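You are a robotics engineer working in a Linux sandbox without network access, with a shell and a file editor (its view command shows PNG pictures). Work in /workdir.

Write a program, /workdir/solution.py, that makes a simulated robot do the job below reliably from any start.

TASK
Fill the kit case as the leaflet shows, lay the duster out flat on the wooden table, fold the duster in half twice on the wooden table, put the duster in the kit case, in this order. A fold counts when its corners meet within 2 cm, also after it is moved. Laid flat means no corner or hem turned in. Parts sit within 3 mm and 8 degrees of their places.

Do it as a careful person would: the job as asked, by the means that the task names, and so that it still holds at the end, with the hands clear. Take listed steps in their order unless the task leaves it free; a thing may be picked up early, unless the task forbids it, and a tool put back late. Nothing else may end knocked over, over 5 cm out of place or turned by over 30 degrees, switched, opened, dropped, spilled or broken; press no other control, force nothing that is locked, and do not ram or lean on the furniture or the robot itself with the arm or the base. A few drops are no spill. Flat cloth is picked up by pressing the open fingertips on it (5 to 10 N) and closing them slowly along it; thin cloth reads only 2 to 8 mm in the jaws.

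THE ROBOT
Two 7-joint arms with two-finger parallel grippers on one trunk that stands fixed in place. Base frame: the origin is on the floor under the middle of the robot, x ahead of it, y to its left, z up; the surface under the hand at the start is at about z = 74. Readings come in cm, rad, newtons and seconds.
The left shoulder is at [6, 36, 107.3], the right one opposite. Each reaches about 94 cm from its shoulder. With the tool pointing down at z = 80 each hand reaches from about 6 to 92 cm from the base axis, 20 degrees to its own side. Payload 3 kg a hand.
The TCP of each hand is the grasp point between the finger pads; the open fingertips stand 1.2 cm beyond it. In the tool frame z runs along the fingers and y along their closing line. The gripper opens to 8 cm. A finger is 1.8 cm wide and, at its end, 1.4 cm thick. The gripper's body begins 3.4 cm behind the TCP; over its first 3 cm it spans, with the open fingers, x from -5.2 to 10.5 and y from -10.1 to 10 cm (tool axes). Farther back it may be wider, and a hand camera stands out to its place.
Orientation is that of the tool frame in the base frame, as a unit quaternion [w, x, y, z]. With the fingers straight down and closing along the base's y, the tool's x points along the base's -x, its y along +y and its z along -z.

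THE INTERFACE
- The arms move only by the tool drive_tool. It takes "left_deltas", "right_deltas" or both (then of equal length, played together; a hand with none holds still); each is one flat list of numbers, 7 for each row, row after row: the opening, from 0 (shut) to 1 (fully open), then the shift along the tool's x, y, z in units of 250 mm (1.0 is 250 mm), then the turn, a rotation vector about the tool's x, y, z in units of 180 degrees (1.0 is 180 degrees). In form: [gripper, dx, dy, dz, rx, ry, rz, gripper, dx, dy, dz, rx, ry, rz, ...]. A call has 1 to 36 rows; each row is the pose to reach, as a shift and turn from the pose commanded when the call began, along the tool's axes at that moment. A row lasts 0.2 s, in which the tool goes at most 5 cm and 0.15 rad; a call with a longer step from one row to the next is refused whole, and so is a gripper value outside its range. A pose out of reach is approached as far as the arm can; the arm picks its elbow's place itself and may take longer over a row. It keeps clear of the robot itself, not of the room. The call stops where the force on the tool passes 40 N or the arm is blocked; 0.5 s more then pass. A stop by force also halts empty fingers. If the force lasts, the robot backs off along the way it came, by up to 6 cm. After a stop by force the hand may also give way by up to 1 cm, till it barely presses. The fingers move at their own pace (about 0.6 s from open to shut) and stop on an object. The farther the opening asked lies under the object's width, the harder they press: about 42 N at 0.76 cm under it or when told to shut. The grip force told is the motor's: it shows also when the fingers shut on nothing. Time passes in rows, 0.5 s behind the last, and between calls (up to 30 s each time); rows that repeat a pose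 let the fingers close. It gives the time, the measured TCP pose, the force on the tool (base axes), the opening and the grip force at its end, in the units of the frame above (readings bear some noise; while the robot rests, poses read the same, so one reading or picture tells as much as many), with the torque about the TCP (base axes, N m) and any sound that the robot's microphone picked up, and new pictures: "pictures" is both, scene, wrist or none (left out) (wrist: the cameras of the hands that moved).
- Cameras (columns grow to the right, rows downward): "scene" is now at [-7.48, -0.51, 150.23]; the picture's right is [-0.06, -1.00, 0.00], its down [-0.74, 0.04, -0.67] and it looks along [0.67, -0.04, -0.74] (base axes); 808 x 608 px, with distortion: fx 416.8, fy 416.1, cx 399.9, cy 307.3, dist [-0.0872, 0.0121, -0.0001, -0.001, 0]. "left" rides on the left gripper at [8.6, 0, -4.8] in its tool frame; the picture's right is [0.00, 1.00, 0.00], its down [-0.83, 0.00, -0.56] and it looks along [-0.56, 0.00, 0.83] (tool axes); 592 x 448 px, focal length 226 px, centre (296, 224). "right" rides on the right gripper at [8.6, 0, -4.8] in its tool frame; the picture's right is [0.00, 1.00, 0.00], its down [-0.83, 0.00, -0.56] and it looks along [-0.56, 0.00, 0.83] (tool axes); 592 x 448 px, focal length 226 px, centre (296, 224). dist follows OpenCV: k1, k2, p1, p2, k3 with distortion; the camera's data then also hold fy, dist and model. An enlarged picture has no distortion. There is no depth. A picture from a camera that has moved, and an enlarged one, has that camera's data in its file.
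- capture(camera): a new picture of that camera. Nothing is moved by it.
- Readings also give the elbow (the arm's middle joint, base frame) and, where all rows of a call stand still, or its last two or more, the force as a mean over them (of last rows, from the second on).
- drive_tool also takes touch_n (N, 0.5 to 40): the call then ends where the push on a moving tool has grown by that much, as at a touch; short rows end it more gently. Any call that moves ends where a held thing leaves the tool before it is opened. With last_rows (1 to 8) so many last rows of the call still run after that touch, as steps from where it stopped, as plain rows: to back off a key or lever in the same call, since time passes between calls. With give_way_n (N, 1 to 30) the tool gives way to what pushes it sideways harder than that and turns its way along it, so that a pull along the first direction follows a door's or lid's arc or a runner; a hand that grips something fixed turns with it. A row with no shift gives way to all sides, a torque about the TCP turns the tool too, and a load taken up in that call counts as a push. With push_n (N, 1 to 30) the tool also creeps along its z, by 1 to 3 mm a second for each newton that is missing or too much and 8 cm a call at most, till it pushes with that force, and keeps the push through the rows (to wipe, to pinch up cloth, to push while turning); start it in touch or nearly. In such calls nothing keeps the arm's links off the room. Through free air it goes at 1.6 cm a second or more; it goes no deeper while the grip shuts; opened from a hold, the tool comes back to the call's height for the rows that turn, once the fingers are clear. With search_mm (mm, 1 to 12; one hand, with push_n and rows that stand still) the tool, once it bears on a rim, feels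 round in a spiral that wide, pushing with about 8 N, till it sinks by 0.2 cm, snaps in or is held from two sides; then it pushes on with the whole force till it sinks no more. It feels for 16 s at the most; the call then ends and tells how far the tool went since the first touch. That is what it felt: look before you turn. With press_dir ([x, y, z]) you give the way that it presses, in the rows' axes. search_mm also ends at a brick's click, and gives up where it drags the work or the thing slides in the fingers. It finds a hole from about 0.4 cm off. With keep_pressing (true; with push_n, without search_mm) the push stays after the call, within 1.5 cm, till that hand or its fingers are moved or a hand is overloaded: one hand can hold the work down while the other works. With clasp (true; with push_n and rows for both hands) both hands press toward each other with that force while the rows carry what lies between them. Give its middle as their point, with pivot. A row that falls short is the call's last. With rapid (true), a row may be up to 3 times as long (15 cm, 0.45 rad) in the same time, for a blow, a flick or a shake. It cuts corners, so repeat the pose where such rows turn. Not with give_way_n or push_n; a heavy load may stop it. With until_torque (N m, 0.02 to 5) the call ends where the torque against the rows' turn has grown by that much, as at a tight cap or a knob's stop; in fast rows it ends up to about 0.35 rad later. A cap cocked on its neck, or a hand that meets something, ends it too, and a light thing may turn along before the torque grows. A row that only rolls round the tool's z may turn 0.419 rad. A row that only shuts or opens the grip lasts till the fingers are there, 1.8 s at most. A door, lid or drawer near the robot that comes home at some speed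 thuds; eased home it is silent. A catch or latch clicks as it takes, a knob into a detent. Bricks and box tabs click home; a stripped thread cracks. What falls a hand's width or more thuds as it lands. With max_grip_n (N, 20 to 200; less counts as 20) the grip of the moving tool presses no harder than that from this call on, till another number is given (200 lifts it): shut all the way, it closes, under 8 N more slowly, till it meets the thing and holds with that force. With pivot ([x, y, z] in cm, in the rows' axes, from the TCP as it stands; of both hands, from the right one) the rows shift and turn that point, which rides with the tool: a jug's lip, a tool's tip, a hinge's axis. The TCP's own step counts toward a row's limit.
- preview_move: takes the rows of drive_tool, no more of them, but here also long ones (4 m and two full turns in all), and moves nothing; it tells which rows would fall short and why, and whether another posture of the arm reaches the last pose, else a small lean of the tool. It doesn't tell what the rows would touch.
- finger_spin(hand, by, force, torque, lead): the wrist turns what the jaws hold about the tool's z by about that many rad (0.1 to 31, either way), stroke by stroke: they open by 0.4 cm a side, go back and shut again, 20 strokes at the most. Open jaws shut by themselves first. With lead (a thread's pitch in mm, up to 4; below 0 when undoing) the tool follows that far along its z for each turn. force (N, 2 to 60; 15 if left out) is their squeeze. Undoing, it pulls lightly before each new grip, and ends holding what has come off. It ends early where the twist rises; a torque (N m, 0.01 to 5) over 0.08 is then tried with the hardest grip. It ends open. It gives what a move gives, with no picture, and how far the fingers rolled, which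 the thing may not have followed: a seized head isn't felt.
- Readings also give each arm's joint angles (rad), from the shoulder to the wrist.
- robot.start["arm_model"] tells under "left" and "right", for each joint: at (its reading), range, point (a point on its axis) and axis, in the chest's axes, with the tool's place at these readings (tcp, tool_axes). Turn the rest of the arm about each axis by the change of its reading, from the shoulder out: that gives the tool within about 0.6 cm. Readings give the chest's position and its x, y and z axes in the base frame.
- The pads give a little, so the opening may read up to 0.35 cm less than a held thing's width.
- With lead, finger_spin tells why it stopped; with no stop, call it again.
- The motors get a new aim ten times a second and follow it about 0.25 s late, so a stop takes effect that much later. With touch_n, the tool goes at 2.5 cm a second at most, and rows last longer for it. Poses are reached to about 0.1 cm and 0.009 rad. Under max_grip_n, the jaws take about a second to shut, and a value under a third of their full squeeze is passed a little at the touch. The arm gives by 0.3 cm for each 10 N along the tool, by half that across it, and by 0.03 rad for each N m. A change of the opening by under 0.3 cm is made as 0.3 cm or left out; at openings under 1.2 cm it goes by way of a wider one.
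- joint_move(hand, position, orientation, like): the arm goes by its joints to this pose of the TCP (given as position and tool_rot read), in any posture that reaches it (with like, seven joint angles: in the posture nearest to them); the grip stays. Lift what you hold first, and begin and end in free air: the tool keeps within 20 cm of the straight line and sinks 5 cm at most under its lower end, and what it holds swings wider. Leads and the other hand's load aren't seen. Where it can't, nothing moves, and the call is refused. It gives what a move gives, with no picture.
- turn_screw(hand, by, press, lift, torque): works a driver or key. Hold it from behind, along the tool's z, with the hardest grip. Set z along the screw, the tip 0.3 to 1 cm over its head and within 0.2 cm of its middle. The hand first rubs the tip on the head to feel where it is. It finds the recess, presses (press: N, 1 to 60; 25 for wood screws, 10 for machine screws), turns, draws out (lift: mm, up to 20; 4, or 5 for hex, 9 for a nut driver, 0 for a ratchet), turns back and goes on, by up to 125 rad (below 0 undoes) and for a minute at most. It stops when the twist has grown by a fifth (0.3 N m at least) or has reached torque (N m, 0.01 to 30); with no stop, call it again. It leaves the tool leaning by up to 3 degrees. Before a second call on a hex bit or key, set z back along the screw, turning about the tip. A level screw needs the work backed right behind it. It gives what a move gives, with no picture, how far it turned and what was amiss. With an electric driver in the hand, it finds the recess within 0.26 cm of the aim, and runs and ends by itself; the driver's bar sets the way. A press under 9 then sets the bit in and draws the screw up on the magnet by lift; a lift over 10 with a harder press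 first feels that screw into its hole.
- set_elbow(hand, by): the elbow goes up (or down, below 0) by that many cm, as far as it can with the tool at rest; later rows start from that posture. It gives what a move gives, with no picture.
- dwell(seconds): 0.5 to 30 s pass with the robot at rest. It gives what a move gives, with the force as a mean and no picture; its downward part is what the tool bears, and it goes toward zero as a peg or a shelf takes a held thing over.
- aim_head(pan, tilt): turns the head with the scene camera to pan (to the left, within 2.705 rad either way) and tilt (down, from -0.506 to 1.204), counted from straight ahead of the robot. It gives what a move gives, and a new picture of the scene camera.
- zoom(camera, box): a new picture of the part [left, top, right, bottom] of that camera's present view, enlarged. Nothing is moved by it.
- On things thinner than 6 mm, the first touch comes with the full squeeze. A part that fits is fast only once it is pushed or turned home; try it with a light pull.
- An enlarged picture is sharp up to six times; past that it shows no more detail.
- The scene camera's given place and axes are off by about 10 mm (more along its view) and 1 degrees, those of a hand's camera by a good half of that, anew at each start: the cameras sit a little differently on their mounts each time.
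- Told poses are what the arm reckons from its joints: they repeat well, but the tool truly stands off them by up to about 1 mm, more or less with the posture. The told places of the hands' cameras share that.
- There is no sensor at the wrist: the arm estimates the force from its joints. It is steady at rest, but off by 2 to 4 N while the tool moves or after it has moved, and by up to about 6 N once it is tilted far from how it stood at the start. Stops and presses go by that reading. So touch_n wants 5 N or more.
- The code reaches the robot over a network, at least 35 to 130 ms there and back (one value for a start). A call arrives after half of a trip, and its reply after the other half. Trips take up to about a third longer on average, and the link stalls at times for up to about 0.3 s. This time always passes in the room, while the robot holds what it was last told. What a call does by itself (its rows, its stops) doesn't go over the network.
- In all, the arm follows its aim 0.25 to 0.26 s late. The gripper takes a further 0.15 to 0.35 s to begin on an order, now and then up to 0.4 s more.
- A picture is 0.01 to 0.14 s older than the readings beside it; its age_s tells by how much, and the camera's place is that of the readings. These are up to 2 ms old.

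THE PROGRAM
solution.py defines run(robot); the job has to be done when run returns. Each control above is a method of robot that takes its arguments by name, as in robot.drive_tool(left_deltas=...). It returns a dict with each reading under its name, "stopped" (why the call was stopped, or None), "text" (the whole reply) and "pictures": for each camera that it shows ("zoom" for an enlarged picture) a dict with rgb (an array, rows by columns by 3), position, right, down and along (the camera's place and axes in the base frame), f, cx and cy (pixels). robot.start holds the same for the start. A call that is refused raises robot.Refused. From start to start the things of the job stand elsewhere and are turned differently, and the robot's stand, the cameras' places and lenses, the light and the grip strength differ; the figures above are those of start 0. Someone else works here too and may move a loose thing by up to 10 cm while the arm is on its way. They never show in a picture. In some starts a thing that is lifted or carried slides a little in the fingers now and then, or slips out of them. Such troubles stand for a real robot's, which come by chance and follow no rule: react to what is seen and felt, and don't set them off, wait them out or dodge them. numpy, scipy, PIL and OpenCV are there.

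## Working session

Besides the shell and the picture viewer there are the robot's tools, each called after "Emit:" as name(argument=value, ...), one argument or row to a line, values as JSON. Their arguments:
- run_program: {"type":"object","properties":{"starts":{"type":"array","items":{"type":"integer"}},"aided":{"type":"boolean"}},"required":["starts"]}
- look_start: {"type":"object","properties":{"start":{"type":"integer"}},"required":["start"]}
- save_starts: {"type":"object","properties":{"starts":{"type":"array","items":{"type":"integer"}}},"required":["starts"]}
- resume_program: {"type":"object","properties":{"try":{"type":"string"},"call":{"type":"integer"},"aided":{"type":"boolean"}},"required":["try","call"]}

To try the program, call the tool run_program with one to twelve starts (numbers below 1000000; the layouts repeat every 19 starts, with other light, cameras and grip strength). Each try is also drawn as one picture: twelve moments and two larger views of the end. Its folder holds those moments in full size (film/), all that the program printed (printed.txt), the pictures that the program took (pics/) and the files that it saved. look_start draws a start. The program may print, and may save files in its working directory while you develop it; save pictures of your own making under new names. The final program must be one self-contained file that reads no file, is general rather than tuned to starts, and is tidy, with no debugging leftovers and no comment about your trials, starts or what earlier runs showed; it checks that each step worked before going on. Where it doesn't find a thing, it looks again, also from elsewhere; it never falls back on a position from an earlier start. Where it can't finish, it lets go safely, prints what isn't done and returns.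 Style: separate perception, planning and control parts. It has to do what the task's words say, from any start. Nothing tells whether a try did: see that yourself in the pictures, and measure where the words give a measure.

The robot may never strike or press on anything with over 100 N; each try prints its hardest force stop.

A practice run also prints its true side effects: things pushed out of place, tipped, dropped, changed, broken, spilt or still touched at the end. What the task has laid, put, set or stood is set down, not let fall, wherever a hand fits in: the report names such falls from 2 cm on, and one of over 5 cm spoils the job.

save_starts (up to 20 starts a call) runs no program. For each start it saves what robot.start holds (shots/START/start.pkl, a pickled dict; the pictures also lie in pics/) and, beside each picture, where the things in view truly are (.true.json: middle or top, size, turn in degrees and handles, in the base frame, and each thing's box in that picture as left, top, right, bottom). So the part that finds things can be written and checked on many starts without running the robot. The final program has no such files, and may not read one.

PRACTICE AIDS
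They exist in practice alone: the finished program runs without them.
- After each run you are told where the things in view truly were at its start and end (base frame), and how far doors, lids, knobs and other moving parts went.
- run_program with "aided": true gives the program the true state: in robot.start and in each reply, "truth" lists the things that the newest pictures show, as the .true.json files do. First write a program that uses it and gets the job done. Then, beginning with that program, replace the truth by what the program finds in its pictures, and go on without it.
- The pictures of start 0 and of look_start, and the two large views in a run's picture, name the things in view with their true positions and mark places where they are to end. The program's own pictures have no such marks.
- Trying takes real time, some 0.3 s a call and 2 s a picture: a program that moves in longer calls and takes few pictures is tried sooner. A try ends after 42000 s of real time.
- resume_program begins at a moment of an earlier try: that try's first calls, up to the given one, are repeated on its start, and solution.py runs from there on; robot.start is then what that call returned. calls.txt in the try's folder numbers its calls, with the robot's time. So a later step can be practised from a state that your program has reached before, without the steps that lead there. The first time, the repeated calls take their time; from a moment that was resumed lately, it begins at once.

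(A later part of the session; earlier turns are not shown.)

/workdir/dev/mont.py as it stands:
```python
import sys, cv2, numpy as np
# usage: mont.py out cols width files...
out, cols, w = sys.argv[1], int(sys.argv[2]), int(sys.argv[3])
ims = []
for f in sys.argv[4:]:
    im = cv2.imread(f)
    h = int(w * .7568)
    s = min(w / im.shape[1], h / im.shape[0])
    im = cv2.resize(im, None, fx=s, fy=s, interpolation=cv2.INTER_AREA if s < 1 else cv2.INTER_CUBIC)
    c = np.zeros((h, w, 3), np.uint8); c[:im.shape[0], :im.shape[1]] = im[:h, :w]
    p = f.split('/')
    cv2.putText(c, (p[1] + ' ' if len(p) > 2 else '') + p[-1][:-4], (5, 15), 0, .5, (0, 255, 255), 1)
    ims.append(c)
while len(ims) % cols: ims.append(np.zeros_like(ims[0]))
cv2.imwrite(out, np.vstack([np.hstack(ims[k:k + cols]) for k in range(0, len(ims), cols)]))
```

```bash
cd /workdir && cat src/e_sheet.py src/k_arms.py src/m_place.py
```

```text
DUSTER_SIDE = 33.3
OUTLINE_STEP = 0.25


class Tip:
    """A convex corner of the duster's outline; `crisp` if two hems lie flat and meet in it."""

    def __init__(self, index, place, angle, inward, runs=(0.0, 0.0), crisp=False):
        self.index, self.place, self.angle, self.inward = index, place, angle, inward
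        self.runs, self.crisp = runs, crisp

    def shifted(self, shift):
        return Tip(self.index, self.place + shift, self.angle, self.inward)


class Sheet:
    """The duster's outline as it is seen from above."""

    def __init__(self, plan, threshold):
        self.low, self.cell = plan.low, plan.cell
        blue = cv2.GaussianBlur(blueness(plan.rgb), (0, 0), 1) * plan.seen
        mask = ndimage.binary_opening(blue > threshold, iterations=2)
        mask = ndimage.binary_fill_holes(largest_patch(mask, blue > 0.33))
        self.area = mask.sum() * self.cell ** 2
        self.found = self.area > 60
        if not self.found:
            return
        self.cut = not ndimage.binary_erosion(plan.seen, iterations=3)[mask].all()
        self.middle = plan.places[mask].mean(0)
        self.inside = self.cell * np.where(mask, ndimage.distance_transform_edt(mask) - 0.5,
                                           0.5 - ndimage.distance_transform_edt(~mask))
        self.outline = self.trace(mask)
        self.tips = self.find_tips()

    def trace(self, mask):
        """Evenly spaced points round the mask, counter-clockwise."""
        contours = cv2.findContours(np.uint8(mask), cv2.RETR_EXTERNAL, cv2.CHAIN_APPROX_NONE)[0]
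        ring = self.low + self.cell * max(contours, key=len)[:, 0, ::-1]
        if cv2.contourArea(np.float32(ring), True) < 0:
            ring = ring[::-1]
        ring = ndimage.uniform_filter1d(ring, 3, axis=0, mode="wrap")
        way = np.r_[0, np.cumsum(np.linalg.norm(np.diff(ring, axis=0), axis=1))]
        steps = np.arange(0, way[-1], OUTLINE_STEP)
        return np.stack([np.interp(steps, way, ring[:, k]) for k in (0, 1)], 1)

    def depth(self, points):
        """How far points lie inside the outline."""
        cells = (np.asarray(points, float)[..., :2] - self.low) / self.cell
        return ndimage.map_coordinates(self.inside, np.moveaxis(np.atleast_2d(cells), -1, 0),
                                       order=1, cval=-9.0)

    def stretch(self, first, count):
        return self.outline[(first + np.sign(count) * np.arange(abs(count) + 1)) % len(self.outline)]

    @staticmethod
    def bulge(line):
        """How far a stretch of the outline strays from its chord."""
        return float(np.abs((line - line[0]) @ perp(unit(line[-1] - line[0]))).max())

    def straight_run(self, index, way):
        count = 8
        while count < 150 and self.bulge(self.stretch(index, way * (count + 4))) < 0.8:
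            count += 4
        return count * OUTLINE_STEP

    def find_tips(self, span=12):
        ahead, behind = (np.roll(self.outline, k, 0) - self.outline for k in (-span, span))
        angles = np.degrees(np.arctan2(behind[:, 1], behind[:, 0])
                            - np.arctan2(ahead[:, 1], ahead[:, 0])) % 360
        sharpest = ndimage.minimum_filter1d(angles, 2 * span + 1, mode="wrap")
        return [Tip(i, self.outline[i], angles[i], heading(bearing(ahead[i]) + angles[i] / 2),
                    (self.straight_run(i, -1), self.straight_run(i, 1)), self.is_crisp(i))
                for i in np.flatnonzero((angles == sharpest) & (angles < 140))]

    def is_crisp(self, index):
        sides = [self.stretch(index + 4 * way, 28 * way) for way in (-1, 1)]
        ways = [unit(side[-6:].mean(0) - side[:6].mean(0)) for side in sides]
        across = [side @ perp(way) for side, way in zip(sides, ways)]
        if max(np.abs(values - values.mean()).max() for values in across) > 0.19 or abs(
                ways[0] @ ways[1]) > 0.3:
            return False
        apex = np.linalg.solve([perp(way) for way in ways], [values.mean() for values in across])
        return dist(apex, self.outline[index]) < 0.55

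    def tip_near(self, point):
        return min(self.tips, key=lambda tip: dist(tip.place, point[:2]))

    def tip_at(self, index):
        """Any point of the outline, treated as a tip."""
        index %= len(self.outline)
        along = unit(self.stretch(index, 8)[-1] - self.stretch(index, -8)[-1])
        return Tip(index, self.outline[index], 180.0, perp(along))

    def quadrilateral(self):
        """The corners of the four straight lines that most of the outline follows.

        They run counter-clockwise from the far right one.
        """
        box = cv2.boxPoints(cv2.minAreaRect(np.float32(self.outline)))
        angles = wrap(bearing(box[1] - box[0]), 90) + np.array([0.0, 90, 180, 270])
        offsets = (self.outline @ heading(angles)).max(0)
        for _ in range(3):
            side = (self.outline @ heading(angles) - offsets).argmax(1)
            fit = optimize.least_squares(
                lambda q: np.r_[(self.outline * heading(q[4:][side]).T).sum(1) - q[side],
                                (q[4:] - angles) / 20],
                [*offsets, *angles], loss="soft_l1", f_scale=0.2).x
            offsets, angles = fit[:4], fit[4:]
        return np.array([np.linalg.solve(heading(angles[[k - 1, k]]).T, offsets[[k - 1, k]])
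                         for k in range(4)])

    def sides(self):
        corners = self.quadrilateral()
        return np.linalg.norm(corners - np.roll(corners, 1, 0), axis=1)

    def bluntness(self):
        """How far the outline keeps away from a corner of its four sides, at its worst."""
        return float(-self.depth(self.quadrilateral()).min())

    def shortfall(self):
        """How far the outline falls short of the duster's full spread, at its worst."""
        corners = self.quadrilateral()
        rim = np.linspace(corners, np.roll(corners, 1, 0), 20).reshape(-1, 2)
        return float(max(-self.depth(rim).min(), (DUSTER_SIDE - self.sides().min()) * 0.6))

    def reach(self, start, way):
        """How far the outline lies from a point inside it, in the direction `way`."""
        lengths = np.arange(0, 50, 0.05)
        return float(lengths[np.argmax(self.depth(start + np.outer(lengths, way)) < 0)])

    def middle_line(self):
        """For the duster folded once, its hems toward the robot: the middles of its crease and hems.

        None if the outline isn't that of a half.
        """
        corners, sides = self.quadrilateral(), self.sides()
        if np.abs(sides[1::2] - DUSTER_SIDE).max() > 1.5 or np.abs(sides[::2] - 16).max() > 1.7:
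            return None
        crease, hem = corners[:2].mean(0), corners[2:].mean(0)
        out = unit(hem - crease)
        beyond = min(self.reach(hem - out * 4 + perp(out) * aside, out) for aside in (-4.6, 4.6)) - 4
        return crease, hem + out * beyond

    def is_quarter(self):
        """Whether the outline is that of the duster neatly folded twice."""
        return bool(np.all(np.abs(self.sides() - 16.5) < 1.4) and self.area < 293)


# =====================================================================================
# Control
# =====================================================================================

class Unfinished(Exception):
    """A part of the job can't be done."""


class Arms:
    """Moves the hands through steps in the base frame and keeps the latest readings."""
    ROWS, ROW_TURN = 36, 7.2

    def __init__(self, robot):
        self.robot = robot
        self.readings = dict(robot.start)
        self.opening = {hand: self.width(hand) for hand in HANDS}
        self.obstacles = []
        self.stopped = None

    def pose(self, hand):
        return unwound(hand, Pose.read(self.readings, hand))

    def poses(self, hands=HANDS):
        return {hand: self.pose(hand) for hand in hands}

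    def width(self, hand):
        return self.readings[hand + "_gripper_width"]

    def force(self, hand):
        return np.array(self.readings[hand + "_ft_force"])

    def is_at(self, step):
        return all(dist(self.pose(hand).position, pose.position) < 1.2
                   and np.linalg.norm(turn_between(self.pose(hand).axes, pose.axes)) < 0.06
                   for hand, pose in step.items())

    def deltas(self, rows, openings):
        """The robot's form of steps, each with an opening for every hand."""
        deltas = {}
        for hand, now in self.poses(rows[0]).items():
            turn, deltas[hand + "_deltas"] = np.zeros(3), []
            for row, opening in zip(rows, openings):
                turn = continued(turn, turn_between(now.axes, row[hand].axes))
                deltas[hand + "_deltas"] += map(float, (
                    np.clip(opening[hand] / FULL_OPENING, 0, 1),
                    *(row[hand].position - now.position) @ now.axes / 25, *turn / np.pi))
        return deltas

    def send(self, rows, openings, **options):
        """Drives through short steps in one call; True unless it is stopped."""
        self.readings.update(self.robot.drive_tool(pictures="none", **self.deltas(rows, openings), **options))
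        self.opening.update(openings[-1])
        self.stopped = self.readings["stopped"]
        return not self.stopped

    def move(self, *steps, pace=4.5, opening=None, **options):
        """Takes the hands through steps, `pace` cm a row; True if they arrive.

        The jaws go to `opening`, which may be a dict with a value for each hand.
        """
        hands = [hand for hand in HANDS if any(hand in step for step in steps)]
        for hand in hands:
            self.lift_elbow(hand)
        grip = {hand: self.opening[hand] if opening is None else opening for hand in hands}
        if isinstance(opening, dict):
            grip = {hand: opening[hand] for hand in hands}
        rows = interpolated(self.poses(hands), steps, pace, self.ROW_TURN)
        batches = (rows[first:first + self.ROWS] for first in range(0, len(rows), self.ROWS))
        return all(self.send(batch, [grip] * len(batch), **options) and self.is_at(batch[-1])
                   for batch in batches)

    def play(self, rows):
        """Drives through (step, opening) rows that lie close together; True unless that is stopped."""
        steps, openings = [self.poses(rows[0][0])], []
        for step, opening in rows:
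            fine = interpolated(steps[-1], [step], 4.5, self.ROW_TURN)
            steps, openings = steps + fine, openings + [dict.fromkeys(step, opening)] * len(fine)
        return self.send(steps[1:], openings)

    def can_reach(self, steps):
        """Whether the robot can take the way through these steps."""
        rows = interpolated(self.poses(), steps, 40.0, 70.0)[:self.ROWS]
        try:
            reply = self.robot.preview_move(**self.deltas(rows, [self.opening] * len(rows)))
        except self.robot.Refused:
            return False
        return "fall short" not in reply["text"]

    def can_follow(self, steps):
        """Whether the way through these steps is clear of the room, and the robot can take it."""
        moving = {hand for step in steps for hand in step}
        return all(arms_gap(step) > 0.5 and min(clearance(self.obstacles, step[hand], 0.0) for hand in moving) > 0.2
                   for step in interpolated(self.poses(), steps, 3.0, 10.0)[1:]) and self.can_reach(steps)

    def travel(self, goal, onward=(), opening=None):
        """Takes hands through free air to a step, one first if need be, provided they can go onward."""
        routes = [[goal]] + [[{hand: goal[hand]}, goal] for hand in goal if len(goal) > 1]
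        route = next((route for route in routes if self.can_follow([*route, *onward])), None)
        return route is not None and self.move(*route, opening=opening)

    def lift_elbow(self, hand):
        """Brings an elbow back up that has wandered aside, so that it stays clear of the room."""
        pose = self.pose(hand)
        aside = perp(unit((pose.place([0, 0, -20.7]) - SHOULDER[hand])[:2]))
        if pose.position[2] > 81 and abs((self.readings[hand + "_elbow"] - SHOULDER[hand])[:2] @ aside) > 9:
            with contextlib.suppress(self.robot.Refused):
                self.readings.update(self.robot.set_elbow(hand=hand, by=20))

    def is_tangled(self, hand):
        """Whether the upper arm or the forearm has rolled far from where it is with the elbow up."""
        joints = self.readings[hand + "_joint angles"]
        return max(abs(joints[2]), abs(joints[4])) > 1.2

    def untangle(self, hand, pose):
        """Takes an arm by its joints to a pose, with the elbow up and the wrist unwound."""
        azimuth = np.radians(bearing(pose.position - SHOULDER[hand])) * -SIDE[hand]
        roll = azimuth + np.radians(unwound(hand, pose).yaw) * SIDE[hand]
        x, y, z, w = Rotation.from_matrix(pose.axes).as_quat()
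        with contextlib.suppress(self.robot.Refused):
            self.readings.update(self.robot.joint_move(
                hand=hand, position=pose.position.tolist(), orientation=[w, x, y, z],
                like=[azimuth, -0.5, 0.0, 2.5, 0.0, 1.1, roll]))

    def jaws(self, hands, opening, rows=1, **options):
        """Opens or shuts the fingers, evenly over so many rows."""
        return self.send([self.poses(hands)] * rows,
                         [{hand: self.opening[hand] + (opening - self.opening[hand]) * (k + 1) / rows
                           for hand in hands} for k in range(rows)], **options)

    def shift(self, hands, shift, **options):
        return self.move({hand: self.pose(hand).shifted(shift) for hand in hands}, **options)

    def rise(self, hands, z, **options):
        """Lifts those hands straight up that are lower than z."""
        low = {hand: leaned_into_reach(hand, pose.raised_to(z)) for hand, pose in self.poses(hands).items()
               if pose.position[2] < z - 0.5}
        return not low or self.move(low, **options)


class Eyes:
    """Takes pictures with the hands' cameras, corrected for their mounts and colour casts."""

    def __init__(self, robot):
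        self.robot = robot
        self.mount = {hand: np.zeros(6) for hand in HANDS}
        self.gains = {}

    def corrected(self, hand, data):
        picture = Picture.read(data).remounted(self.mount[hand])
        return picture.tinted(self.gains.setdefault(hand, wood_gains(picture)))

    def look(self, hand):
        return self.corrected(hand, self.robot.capture(camera=hand)["pictures"][hand])

    def enlarge(self, hand, picture, points, margin):
        """An enlarged picture of the points and their surroundings, which the present `picture` shows."""
        around = np.vstack([points + at(heading(angle) * margin * 1.4, 0) for angle in range(45, 360, 90)])
        return self.corrected(hand, self.robot.zoom(camera=hand, box=picture.box_round(around))["pictures"]["zoom"])


class Workplace:
    """The robot at its table: surveys it, and takes the hands about it."""
    LOOKOUTS = ((40, -34), (52, -18), (50, -48))
    RACK_VIEWS = {"right": ((-4, 2, 94, 0, 10), (-6, -2, 100, 70, 10), (-6, 3, 100, -80, 10)),
                  "left": ((-12, 20, 104, -30, 0), (-8, 24, 108, -90, 0), (-6, 24, 104, -140, 0))}
    CASE_VIEWS = ((6, -6, -90), (-3, -11, 0), (16, -6, -60), (-3, 16, 0), (-12, 0, -90))

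    def __init__(self, robot):
        self.arms, self.eyes = Arms(robot), Eyes(robot)
        self.case = self.table = None

    # ---- getting about

    def park(self, hand):
        """A pose in which a hand is out of the other's way and view."""
        if hand == "left":
            return Pose((34, 42, 112))
        return Pose((28, -42 if self.case is None else self.case.middle[1] - 13, 114))

    def make_room_for(self, hand):
        other = HANDS[1 - HANDS.index(hand)]
        if not self.arms.is_at({other: self.park(other)}):
            self.go({other: self.park(other)})

    def go(self, goal, onward=(), opening=None):
        """Takes hands to a step by a free way: directly, from above, or from their parking places."""
        arms = self.arms
        over = {hand: leaned_into_reach(hand, pose.raised_to(max(pose.position[2], 104)))
                for hand, pose in goal.items()}
        arms.rise(goal, min(88, *(pose.position[2] for pose in goal.values())))
        if arms.travel(goal, onward, opening):
            return True
        for retreat in (False, True):
            arms.rise(goal, 104)
            for hand in goal if retreat else ():
                arms.travel({hand: self.park(hand)})
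                arms.untangle(hand, self.park(hand))
            if arms.travel(over, [goal, *onward], opening) and arms.move(goal):
                return True
        return False

    def approach(self, step, opening, height=84):
        """Takes open hands down on a step from above."""
        above, near = ({hand: pose.raised_to(z(pose)) for hand, pose in step.items()}
                       for z in (lambda pose: height, lambda pose: pose.position[2] + 2.5))
        return (self.go(above, [step], opening) and self.arms.move(near, pace=3.0)
                and self.arms.move(step, pace=1.3))

    def hop(self, goal, opening=None):
        """Takes the right hand over the things on the table to a pose; True if it arrives."""
        start, middle = self.arms.pose("right"), self.case.place([-3, -4])
        for height in (94, 104):
            up, down = ([leaned_into_reach("right", higher) for higher in climb(
                self.table, pose, height - pose.position[2]) if pose.position[2] < height] for pose in (start, goal))
            leaving, coming = (leaned_into_reach("right", pose.moved_to(at(middle, height))) for pose in (start, goal))
            for detour in ([], [leaving], [coming], [leaving, coming]):
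                steps = [{"right": pose} for pose in (*up, *detour, *down[::-1], goal)]
                if self.arms.can_follow(steps):
                    return self.arms.move(*steps, opening=opening)
        return False

    # ---- surveying

    def case_views(self):
        """Pictures of the case and its surroundings, from one side after another."""
        for x, y, yaw in self.CASE_VIEWS:
            if self.hop(pulled_into_reach("right", Pose(self.case.place([x, y], 109), yaw, 5)), FULL_OPENING):
                yield self.eyes.look("right")

    def remeasure_case(self, picture, empty):
        """Takes up the place of the case from a picture; False if that doesn't show it."""
        rough, match = match_outline(picture.above_fingers(), self.case)
        case = match > 0.55 and refine_case(self.eyes.enlarge("right", picture, rough.rack_corners(), 1.0), rough, empty)
        self.case = case or self.case
        return bool(case)

    def find_case(self):
        for x, y in self.LOOKOUTS:
            self.go({"left": self.park("left"), "right": Pose((x, y, 114))})
            case, match = match_rack(self.eyes.look("right"), (x - 5, y - 41), (x + 60, y + 34),
                                     0.25, range(-30, 31, 5))
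            if match > 0.7:
                return case
        raise Unfinished("the kit case can't be found")

    def overview(self):
        """Pictures of the whole table from both hands."""
        x, y = self.case.middle
        self.go({"left": Pose((x - 3, y + 45, 116), 0, 5),
                 "right": pulled_into_reach("right", Pose((x, y + 3, 112), 0, 10))})
        return {hand: self.eyes.look(hand) for hand in HANDS}

    def rack_views(self, hand):
        """Traced pictures of the empty rack from several sides."""
        views = []
        self.make_room_for(hand)
        for x, y, z, yaw, pitch in self.RACK_VIEWS[hand]:
            pose = Pose(self.case.place([ROW_X + x, y], z), yaw, pitch)
            self.arms.move({hand: pulled_into_reach(hand, pose)})
            views.append(self.rack_view(hand, self.eyes.look(hand)))
        return views

    def rack_view(self, hand, picture):
        picture = self.eyes.enlarge(hand, picture, self.case.rack_corners(), 2.0)
        return picture, trace_rack(picture, self.case)

    def survey(self):
        """Finds the case and the table, and how the cameras sit on the hands."""
        for _ in range(3):
            self.eyes.mount = {hand: np.zeros(6) for hand in HANDS}
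            self.case = self.find_case()
            overview = self.overview()
            views = {"right": [self.rack_view("right", overview["right"])] + self.rack_views("right"),
                     "left": self.rack_views("left")}
            views = {hand: [view for view in views[hand] if view[1]] for hand in HANDS}
            if len(views["right"]) < 3 or len(views["left"]) < 2:
                continue
            right, self.case, misfit = calibrate(views["right"], self.case)
            left, _, other_misfit = calibrate(views["left"], self.case, fixed=True)
            self.eyes.mount = {"left": left, "right": right}
            self.table = Table([overview[hand].remounted(self.eyes.mount[hand]) for hand in HANDS])
            if self.table.found and max(misfit, other_misfit) < 0.04:
                self.arms.obstacles = fixtures(self.table) + case_solids(self.case)
                return
        raise Unfinished("the table and the case can't be measured")
```

```bash
cd /workdir && cat dev/work.py dev/d6.py dev/spy.py dev/build.sh; python3 dev/seq.py 068
```

```text
def mismatch():
    c = np.array(TRUTH['duster']['own_corners'])
    return np.array([[dist(a, b) for b in c] for a in c])[np.triu_indices(4, 1)].round(1)
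def variant_rng(robot):
    return np.random.default_rng(int(robot.start['pictures']['scene']['rgb'][::37, ::41].astype(int).sum()))
class Logged(DusterWork):
    tag = 'x'
    def sheet_in(s, picture, z):
        s.pictures = getattr(s, 'pictures', [])[-1:] + [picture]
        return super().sheet_in(picture, z)
    def look(s, z=TABLE_Z + 0.2):
        sheet = super().look(z); t = s.table
        show_sheet(s, sheet, Plan(s.pictures[0], (t.front - 5, t.right), (t.back, t.left), 74.2, .125), s.tag)
        keep(f'look{COUNT[0]:02d}', dict(picture=raw(s.pictures[1]), truth=TRUTH.get('duster'), table=vars(s.table), tag=s.tag, case=(*s.place.case.middle, s.place.case.yaw), mount=s.eyes.mount))
        if s.tag.startswith('fold'): log('FOLDED', s.tag, sheet.sides().round(1), round(sheet.area), TRUTH.get('duster') and mismatch())
        else: log('  hems', [(round(float(c), 1), a.place.round(1).tolist(), b.place.round(1).tolist()) for c, a, b in sorted(hems(sheet, s.trailing), key=lambda h: h[0])[:3]])
        return sheet
    def pinch(s, pinches, more=0.0, in_turn=False):
        mark(s, *[p.pose for p in pinches.values()]); ok = super().pinch(pinches, more, in_turn)
        log('PINCH' if ok else 'NOPINCH', s.tag, more, {h: s.arms.width(h) for h in pinches}, [(p.opening, p.push, p.pose.angles.round().astype(int).tolist(), round(wrist_bend(h, p.pose)), s.arms.readings[h + '_joint angles'][5]) for h, p in pinches.items()])
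        return ok
    def drag_out(s, *a):
        s.tag = 'drag'; return super().drag_out(*a)
    def smooth(s, sheet):
        s.tag = 'smooth'; log('SMOOTH'); return super().smooth(sheet)
    def stroke(s, presses, shifts):
        mark(s, *[p.pose for p in presses.values()]); return super().stroke(presses, shifts)
    def spread(s, plan):
        s.tag = 'toward' if plan.way < 0 else 'away'; log('LAY', s.tag, 'turn', round(Pair(poses_of(plan.pinches)).turn), 'takes', len(plan.takes()), 'slack', plan.slack, 'peel', s.planner.peeling, {h: a[0].round() for h, a in plan.pair.angles.items()})
        return super().spread(plan)
    def lay_by_hem(s, sheet, most):
        s.tag = 'fetch'; return super().lay_by_hem(sheet, most)
    def fold(s, plan, in_turn=False):
        s.tag = 'fold2' if in_turn else 'fold1'; log('PLAN', s.tag, plan and plan.centre); return super().fold(plan, in_turn)
    def stow(s, square):
        s.tag = 'stow'; return super().stow(square)
    def carry(s, steps, pace):
        ok = super().carry(steps, pace)
        if not ok: log('CARRYFAIL')
        return ok
def tray_look(work, tag):
    case = work.place.case; c = case.place(TRAY_MIDDLE)
    work.place.go({'right': leaned_into_reach('right', Pose((c[0] - 2, c[1], 102), 0, 25))}, opening=8)
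    pic = work.eyes.look('right'); pic = work.eyes.enlarge('right', pic, case.place(TRAY_MIDDLE + TRAY_HALF * np.array([[1, 1], [1, -1], [-1, 1], [-1, -1]]), 75), 2)
    keep('tray', dict(picture=raw(pic), truth=TRUTH.get('duster'), case=(*case.middle, case.yaw)))
    plan = Plan(pic, c[:2] - 13, c[:2] + 13, 75, .0625); cv2.imwrite('top_99_tray.jpg', np.uint8(np.clip(plan.rgb[::-1, ::-1, ::-1], 0, 255)))
    if TRUTH.get('duster'): log('FOLDED tray', mismatch(), (np.array(TRUTH['duster']['own_corners']) - at(c, 74)).round(1).tolist(), TRUTH['duster']['top_z'])
def lay_variant(plan, name):
    z = PINCH_Z + HALF_FOLD - plan.gathered; F = plan.front; end = plan.centre + [HALF_FOLD / 2 - plan.gathered + 0.7, 0]
    way = dict(std=[(F - .5, z - 3.5), (F + 4, z - 3.5), (F + 9, z - 3.5)], entry=[(F - 2, z + 3), (F - 2, z - 7.5), (F + 3, z - 7.5), (F + 6.5, z - 4), (F + 9, z - 3.5)],
               deep=[(F - 2, z + 3), (F - 2, z - 6.5), (F + 5, z - 6.5), (F + 12, z - 6.5)], none=[(F + 4, z + 1), (F + 7, z - .3)])[name]
    return [plan.leaning(*p) for p in (*way[:-1], *np.linspace(way[-1], (end[0], PINCH_Z + .9), 6)[:-1])] + [landed(plan.pair.step(end, PINCH_Z))]
class Trial(Logged):
    limit = 1000; shots = 0
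    def look(s, z=TABLE_Z + 0.2):
        if s.arms.readings['time'] > s.limit and not s.tag.startswith(('fold', 'stow')): raise Unfinished('time')
        return super().look(z)
    def phase(s, name):
        s.arms.robot.capture(camera='scene'); log('PHASE', name, TRUTH['duster']['own_corners'], [s.arms.width(h) for h in HANDS], 'call', s.arms.robot.n)
    def push_over(s, plan, length=4.5):
        if s.tag == 'fold1': length = float(s.rng.choice((4.5, 6.0))); log('OVER', length)
        return super().push_over(plan, length)
    def fold(s, plan, in_turn=False):
        if not (in_turn and plan): return super().fold(plan, in_turn)
        s.tag = 'fold2'; s.trailing, s.side, s.planner.peeling = 0.0, 2, False
        if not (s.take(plan.pinches, True) and s.carry(plan.lift(), 2.2)): return None
        for k, name in enumerate(s.rng.permutation(['std', 'entry', 'deep', 'none'])):
            if k and not s.carry(plan.lift()[-3:], 2.2): return None
            s.phase('hang')
            if not s.carry(lay_variant(plan, name), 1.6): return None
            s.phase(name)
        s.push_over(plan); s.seen_at = plan.centre[1]
        return s.look()
    def closeups(s, sheet, hand, tag, views, z):
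        corner = at(sheet.quadrilateral()[2], z); out = []; s.place.make_room_for(hand)
        for way, elevation, distance, pitch in views:
            eye = corner - at(heading(way), 0) * distance * np.cos(np.radians(elevation)) + UP * distance * np.sin(np.radians(elevation))
            pose = leaned_into_reach(hand, Pose((0, 0, 0), way, pitch).moved_to(eye - Pose((0, 0, 0), way, pitch).place([8.6, 0, -4.8])))
            if not s.place.go({hand: pose}, opening=8): log('NOVIEW', way, elevation); continue
            pic = s.eyes.look(hand); out.append(raw(s.eyes.enlarge(hand, pic, corner[None] + [1, -1, 0], 4.0)))
        s.shots += 1; keep(f'close{s.shots:02d}_{tag}', dict(pictures=out, truth=TRUTH['duster'], corner=corner, front=s.table.front, case=(*s.place.case.middle, s.place.case.yaw)))
        log('CLOSE', tag, s.shots, mismatch(), TRUTH['duster']['own_corners'], 'call', s.arms.robot.n); s.arms.rise([hand], 90)
def run(robot):
    robot = Spy(robot)
    try:
        place = Workplace(robot); place.survey(); log('SURVEY', robot.time); t = Trial(place); t.rng = variant_rng(robot)
        while robot.time < t.limit - 100:
            sheet = t.fold(t.lay_flat()); line = sheet and sheet.middle_line()
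            if line:
                sheet = t.fold(t.planner.second_fold(*line), in_turn=True) or t.look()
                if sheet.area < 340: t.closeups(sheet, 'left', 'table', ((-15, 45, 16, 0), (-75, 45, 16, 0), (-45, 20, 19, -10)), 74.5)
            t.tag = 'unfold'
        print('done')
    except Unfinished as e: print('unfinished', e)
    except Exception: log(traceback.format_exc()); print('crashed')


# ---------------------------------------------------------------- development harness
import pickle, os, traceback
LOG = open('log.txt', 'a')
def log(*a):
    print(*a, file=LOG); LOG.flush()
np.set_printoptions(precision=2, suppress=True, linewidth=220)
TRUTH = {}
class Spy:
    def __init__(s, robot):
        s.robot = robot; s.start = robot.start; s.Refused = robot.Refused; s.n = 0; s.time = 0; s.note(robot.start)
    def note(s, rep):
        for t in rep.get('truth') or []:
            TRUTH[t['name'] + ('_top' if 'top' in t else '')] = t
    def __getattr__(s, name):
        def call(**k):
            try: rep = getattr(s.robot, name)(**k)
            except s.Refused as e: log('   REFUSED', name, str(e)[:200]); raise
            s.n += 1; s.note(rep); s.time = rep.get('time', s.time)
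            if name == 'preview_move' and 'fall short' in rep['text']: log('   PREVIEW', rep['text'][:260].replace('\n', ' '))
            if name == 'drive_tool':
                H = [h for h in HANDS if h + '_deltas' in k]
                opt = {a: b for a, b in k.items() if not a.endswith('_deltas') and a != 'pictures'}
                extra = [l for l in rep['text'].split('\n') if 'short' in l or 'heard' in l or 'sound' in l or 'search' in l or 'first touch' in l]
                log(f"   #{s.n} t={rep['time']} r{len(k[H[0] + '_deltas']) // 7}", opt or '', ' | '.join(
                    f"{h[0]} {np.array(rep[h + '_position'])} a={Pose.read(rep, h).angles.round().astype(int)} F={np.array(rep[h + '_ft_force']).round().astype(int)} w={rep[h + '_gripper_width']} e={aside(rep, h)}" for h in H),
                    ('STOP ' + rep['stopped'][8:110]) if rep['stopped'] else '', *[e[:200] for e in extra])
            elif name in ('set_elbow', 'joint_move'): log(f"   #{s.n} t={rep['time']} {name}", k['hand'], aside(rep, k['hand']), rep['stopped'] or '')
            return rep
        return call
def aside(rep, h):
    n = perp(unit((Pose.read(rep, h).place([0, 0, -20.7]) - SHOULDER[h])[:2])); return round(float((rep[h + '_elbow'] - SHOULDER[h])[:2] @ n))

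COUNT = [0]
def show_sheet(work, sheet, plan, tag):
    t = TRUTH.get('duster'); COUNT[0] += 1
    im = np.clip(plan.rgb[..., ::-1], 0, 255).astype(np.uint8)[::-1, ::-1].copy()
    def px(p): return (int(im.shape[1] - 1 - (p[1] - plan.low[1]) / plan.cell), int(im.shape[0] - 1 - (p[0] - plan.low[0]) / plan.cell))
    if sheet.found:
        for tip in sheet.tips: cv2.circle(im, px(tip.place), 4, (0, 255, 0) if tip.crisp else (0, 255, 255), -1)
    if t:
        for k, p in enumerate(t['own_corners']):
            cv2.circle(im, px(p), 4, (0, 0, 255), 1); cv2.putText(im, str(k), px(p), 0, .5, (0, 0, 255), 1)
    c = px((work.table.front + 21, sheet.middle[1] if sheet.found else work.planner.lane)); R = int(26 / plan.cell)
    work.shown = (im, px, c, R, f'top_{COUNT[0]:02d}_{tag}.jpg'); mark(work)
    log('LOOK', COUNT[0], tag, 't', work.arms.readings['time'], 'call', work.arms.robot.n, 'area', round(sheet.area), 'short', sheet.found and round(sheet.shortfall(), 1), t and (t['own_corners'], t['lies_open'], t['top_z']))
def mark(work, *poses):
    im, px, c, R, name = work.shown
    for p in poses: cv2.line(im, px(p.place([0, -2, 0])), px(p.place([0, 2, 0])), (0, 255, 0), 2)
    cv2.imwrite(name, cv2.getRectSubPix(im, (2 * R, 2 * R), (float(c[0]), float(c[1]))))
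def keep(name, thing):
    pickle.dump(thing, open(name + '.pkl', 'wb'))
def raw(p): return dict(rgb=np.clip(p.rgb, 0, 255).astype(np.uint8), position=p.position, axes=p.axes, f=p.f, centre=p.centre)
#!/bin/bash
# build.sh tail.py... : the program's parts plus the harness and an experiment
cd /workdir; cat src/*.py dev/spy.py "$@" > solution.py; python3 -m py_compile solution.py && wc -l solution.py
0: 218 D412 [11]t442 [-14~4]a432 [1p~4]a372 D425 [-20]t479 [46~4]a460 [-11p~4]a373 [-93*~4]a413 D349 [5]t375 D450 [-7]t788 [76*~4]a636 [41~4]a633 [103*~4]a716 D352 [22]t570 [85*~4]a592 [93*p~4]a505 f476 [-75*~4]
1: 213 D342 [-32]t453 [14~4]a1064/1.0 s1103/0.4 F556@241 (0.33,0.44) G297 {ta 3.5} 296 D269 [-11]t271 D346 [14]t329 [34~4]a429 [-35p]t509 f512 [50]a504 [-1p]a437 f362 f361 D439 [8]t413 [-23~4]a746 [99*]CF a361 D316 [12]t312 D374 [-28]
2: 223 D345 [-43]t552 [24~4]a1006 s1041 s1042 f1025 [-101*~2]a1003 s1020 s1051 [-81*~4]a1001 s1089/0.5 F562@399 (0.41,0.34) G312 {ta 4.7} 312 D316 [17]t416 [17~4]a466 [-3p~2]a424 [-48]t526 D444 [-11]t409 [-25~4]a788 f788 [91*~2]a955 s1071/0.9 s1099/0.6 F555@1021 (0.41,0.44) G303 {ta 3.2}
3: 222 D490 [10]t382 [7~6]a659 [-100*~6]a509 [-8p]t743 f669 [103*~2]a851 f821 [85*~6]a434 [35p]a493 f485 [48]t730 D573 [17]t325 [-34~6]a504 [5p~4]a781 [-70*~6]CF a178 D443 [2]t408 [-43*~6]a604 f514 [-42]t897 [-93*~6]a810 [-81*~6]CF
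4: 243 D402 [-2]t367 [-28~6]a441 [5p~6]a434 D538 [-14]t548 [93*~4]a842 s928 s928 f908 [-98*~4]a992 s1055 s1067/0.8 [-83*~6]a947 s1027 s1038 f1002 [-87*~6]a902 s1005 s1021 f963 [-89*~6]a943 s1029 f993 [-83*~6]a733 D423 [-5]t376 D289 [-2]
5: 202 D400 [28]t419 [24~2]a538 [114*p]a453 f443 [40]t676 [77*~2]a996 s1058/1.1 s1078/1.1 [90*~2]a1066/1.1 s1104/0.3 F559@536 (0.4,0.36) G290 {ta 3.9} 290 D409 [-5]t466 [-40~6]a743 [97*]a471 D329 [24]t610 [-24~6]a851 s1044 s1063/0.7 F507@1029 (0.38,0.55) G274 {ta 3.2}
6: 237 D499 [14]t518 [55]CF a211 D398 [-18]t390 [-27]a550 [3p]a782 f738 [-87*]a644 [64]a477 [-6p]a430 D510 [-4]t789 [69]a1022 s1092/0.3 F553@660 (0.45,0.35) G278 {ta 2.8} 278 D397 [-13]t499 [80*]a573 [-117*p]a936 s989 s995 [-92*]
7: 251 D398 [-10]t555 [-52~4]CF a293 D323 [5]t619 [-36~4]a604 [60~4]a598 [-37p~4]a675 f557 f559 [19p~4]a475 [16]t732 [58~4]a888 f873 [-95*~4]CF a280 D436 [12]t555 [-32~4]a1009 s1071/0.7 F546@882 (0.4,0.42) G286 {ta 4.9}
8: 245 D356 [9]t654 [2~2]a1038 s1054 s1081/1.2 [99*~2]a1068/1.1 s1107/0.5 F555@323 (0.48,0.32) G320 {ta 6.3} 321 D359 [22]t758 [29~2]a1007 s1096/0.3 F548@637 (0.45,0.38) G287 {ta 3.4} 288 D420 [-2]t762 f724 [-117*~2]a571 [-44p~2]a629 f612 [109*~2]
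9: 224 D447 [14]t440 f421 [13]t566 [-24p~4]a912 s1003 s994 [-98*~4]a1064/0.9 s1104/0.8 s1108/0.9 f986 [103*~4]a1003 f992 [87*~4]a934 s1077/1.0 s1096/0.4 F558@614 (0.36,0.31) G293 {ta 3.6} 293 D374 [21]t514 [110*~4]a942 s960 s970 f960 [90*~4]a609 [-82*~4]
12: 228 D361 [0]t560 [58*~4]a750 f719 [-93*~4]a974 s1015 s1058/1.1 [-91*~4]a1010 s1047 s1059/1.3 f1047 [-98*~4]a1004 s1065/1.6 s1102/0.2 F549@548 (0.39,0.46) G314 {ta 5.6} 314 D279 [32]t282 D304 [-18]CF t397 D354 [1]t410 [-35~4]a395 f365 [-35p]t595 [-93*~4]
15: 235 D441 [22]t453 D456 [-9]t688 [55~4]a695 [105*~4]a419 [-93*p~4]a356 D370 [-5]t378 [11]t414 [-28p~4]CF a352 D303 [-7]t470 [47*~6]a888 s1051 s1074/0.5 F553@802 (0.54,0.35) G308 {ta 4.0}
```

```bash
cd /workdir && cat dev/lab.py; echo ------; cut -c1-260 dev/setups.py; echo ------; cat dev/c24.py; echo -----; cat dev/last.sh; ls dev | tr '\n' ' '
```

```text
class Lab:
    """Helpers for experiments resumed from an earlier run."""
    def __init__(s, robot, table, case, mount=None):
        s.robot = Spy(robot); s.n = 0
        s.place = Workplace(s.robot); s.arms = s.place.arms
        s.place.case = Case(*case); s.place.table = T = Table.__new__(Table); vars(T).update(table); T.leaflet = np.array(T.leaflet)
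        s.work = DusterWork(s.place); s.planner = s.work.planner
        if mount: s.place.eyes.mount = {h: np.array(m) for h, m in mount.items()}
    def truth(s, tag):
        s.robot.capture(camera='scene'); t = TRUTH['duster']; log(tag, 'call', s.robot.n, t['own_corners'], mismatch().max(), t['top_z'], [s.arms.width(h) for h in HANDS]); return np.array(t['own_corners'])
    def corners(s):
        """far right, far left, near left, near right"""
        s.robot.capture(camera='scene'); c = np.array(TRUTH['duster']['own_corners'])[:, :2]; m = c.mean(0)
        return np.array(sorted(c, key=lambda p: (bearing(p - m) + 90) % 360))
    def save(s, rgb, tag):
        s.n += 1; cv2.imwrite(f'top_{s.n:02d}_{tag}.jpg', cv2.resize(np.ascontiguousarray(rgb[..., ::-1]), (400, 300), interpolation=cv2.INTER_AREA))
    def snap(s, h, tag, box=(186, 200, 406, 366)):
        s.save(s.robot.zoom(camera=h, box=list(box))['pictures']['zoom']['rgb'], tag)
    def scene(s, point, tag, half=18, cam='scene'):
        pic = Picture.read(s.robot.capture(camera=cam)['pictures'][cam]); c = pic.project(point); r = half * pic.f / dist(pic.position, point)
        box = [int(v) for v in (max(c[0] - r * 1.33, 0), max(c[1] - r, 0), min(c[0] + r * 1.33, pic.size[0]), min(c[1] + r, pic.size[1]))]
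        s.snap(cam, tag, box)
    def top(s, tag, xy, h='left', spots=()):
        a = s.arms; a.rise(HANDS, 88); o = HANDS[1 - HANDS.index(h)]
        s.place.go({o: Pose((40, SIDE[o] * 35, 108)), h: Pose((xy[0] - 2, xy[1], 106), 0, 25)}, opening=8)
        pic = Picture.read(s.robot.capture(camera=h)['pictures'][h])
        plan = Plan(pic, (xy[0] - 16.5, xy[1] - 22), (xy[0] + 16.5, xy[1] + 22), 74.3, .11)
        im = np.uint8(np.clip(plan.rgb, 0, 255))[::-1, ::-1].copy()
        for p in TRUTH['duster']['own_corners']: cv2.circle(im, (int(im.shape[1] - 1 - (p[1] - plan.low[1]) / .11), int(im.shape[0] - 1 - (p[0] - plan.low[0]) / .11)), 3, (255, 0, 0), 1)
        s.save(im, tag); log('TOP', tag, TRUTH['duster']['own_corners'], mismatch(), TRUTH['duster']['top_z'])
        for p in spots:
            c = pic.project(at(p, 74.5)); s.snap(h, tag + 'z', [int(v) for v in (c[0] - 48, c[1] - 36, c[0] + 48, c[1] + 36)])
        return Sheet(plan, 0.2)
def mismatch():
    c = np.array(TRUTH['duster']['own_corners'])
    return np.array([[dist(a, b) for b in c] for a in c])[np.triu_indices(4, 1)].round(1)
START6 = (dict(front=40.0, back=109.9, right=-58.3, left=55.4, leaflet=[[82.2, -31.9], [83.2, 10.1]]), (60.0, -29.0, 0.0))
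def run(robot):
    lab = Lab(robot, *SETUP)
    try: experiment(lab, lab.arms)
    except Exception: log(traceback.format_exc()); print('crashed')
def next_variant(variants):
    try:
        n = int(open('/workdir/dev/counter').read()); open('/workdir/dev/counter', 'w').write(str(n + 1))
    except Exception as e:
        log('no counter', e); n = int.from_bytes(os.urandom(2), 'big')
    v = variants[n % len(variants)]; log('VARIANT', n, v); return v
------
SETUPS = {3: ({'front': 40.0, 'back': 109.9, 'left': 55.4, 'right': -58.45, 'leaflet': [[77.44, -18.44], [86.18, 22.65]]}, [59.93, -29.0, -0.32], {'left': [0.04672, 0.77828, 0.54155, 0.00987, 0.00328, -0.00229], 'right': [-0.25366, -0.39019, -0.95862, 0.00114,
------
SETUP = SETUPS[15]
def experiment(lab, arms):
    work = lab.work; P = lab.planner; F = lab.place.table.front
    path, seq = next_variant([(((9, 28, 0), (9, 22, 0), (3, 17, -8), (-3, 10.5, -15), (-7, 5, -15), (-7.5, 2.7, -15)), 'pat'),
                              (((9, 28, 0), (9, 22, 0), (3, 17, -8), (-3, 10.5, -15), (-7, 5, -15), (-7.5, 2.7, -15)), 'brush')])
    c = lab.truth('START'); K = c[:, :2].mean(0); work.seen_at = K[1] - 8; order = np.argsort(c[:, 2])
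    def rel(tag):
        c = lab.truth(tag)[order]; log('   REL', tag, (c - c[0])[1:].round(1).tolist(), mismatch().max()); return c
    rel('START')
    sq = work.slide_to_edge(work.look()); rel('SLID')
    lab.place.make_room_for('right')
    plan = next(filter(work.scoop, P.scoops(sq)), None)
    over, *lay = [P.in_tray(a, u, plan.pitch, r) for a, u, r in path]
    work.carry(plan.lift() + [over], 2.0)
    work.carry(lay, 1.4); lab.snap('right', 'laid', (60, 60, 532, 414))
    arms.play(P.leave(plan)[1:]); K = rel('OPEN').mean(0); lab.snap('right', 'open', (60, 60, 532, 414))
    d = at(heading(-45), 0); H = lambda inside, tip: {'right': leaned_into_reach('right', Pose(at(K + d * inside, TRAY_Z + tip + FINGERTIP), 45, 8))}
    if seq == 'pat':
        for inside in (2.0, 5.0):
            arms.move(H(inside, 5), opening=0.0); arms.move(H(inside, 1.2), pace=1.0)
            now = arms.poses(['right']); work.press([now] * 5, [{'right': 0.0}] * 5, 5.0); arms.move(H(inside, 5), pace=1.0); rel(f'PAT{inside}'); lab.snap('right', 'pat', (60, 60, 532, 414))
    else:
        for tip in (1.0, 0.7):
            arms.move(H(9, 4), opening=0.0); arms.move(H(9, tip), pace=1.0); arms.move(H(2, tip), pace=1.0); arms.move(H(2, 5), pace=1.0); rel(f'BRUSH{tip}'); lab.snap('right', 'brush', (60, 60, 532, 414))
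    c = lab.place.case.place(TRAY_MIDDLE); log('TRAY', c); lab.top('end', c[:2], 'right', spots=[c + [-8, 8, 0]])
-----
#!/bin/bash
# montage and log of the newest run: last.sh cols width
cd /workdir; d=$(ls -d runs/* | tail -1); echo $d; grep -vE "^   #" $d/log.txt | cut -c1-230; grep -E "STOP|short" $d/log.txt | cut -c1-260 | head; python3 dev/mont.py v/a.png ${1:-4} ${2:-300} $d/top_*.jpg
base.py brief.py build.sh c1.py c10.py c11.py c12.py c13.py c14.py c15.py c16.py c17.py c18.py c19.py c2.py c20.py c21.py c22.py c23.py c24.py c3.py c4.py c5.py c6.py c7.py c8.py c9.py cam.py counter crop.py d1.py d2.py d3.py d4.py d4lab.py d5.py d6.py e1.py e2.py e3.py e4.py e5.py e6.py f1.py f2.py f3.py find_held.py g1.py k1.py k2.py k3.py kit.py kitdata.py lab.py last.sh layouts.pkl mont.py mounts.pkl p1.py pairs.py pick.py pinchstat.py r.py r1.py r2.py r3.py r4.py r5.py r6.py r7.py resume.py s1.py scenes.py seq.py setups.py shots.py signed.py spy.py strip.py t_bias.py t_cal.py t_clean.py t_corner.py t_f1.py t_f2.py t_fold1.py t_fold2.py t_folds.py t_hem2.py t_hemfit.py t_k1.py t_k10.py t_k11.py t_k12.py t_k2.py t_k3.py t_k4.py t_k5.py t_k6.py t_k7.py t_k8.py t_k9.py t_kit.py t_land.py t_layout.py t_lays.py t_lie.py t_none.py t_off.py t_p0.py t_p1.py t_p2.py t_pairs.py t_ph.py t_plan.py t_plans.py t_plat.py t_prof.py t_q6.py t_replay.py t_samp.py t_scoop.py t_sheet.py t_sill.py t_smooth.py t_spread.py t_sq.py t_tab2.py t_tab3.py t_table.py t_table0.py t_tipfit.py t_tips.py t_trans.py t_tray.py t_tuck.py t_wall.py t_why.py tops.py work.py x_cloth.py 
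```

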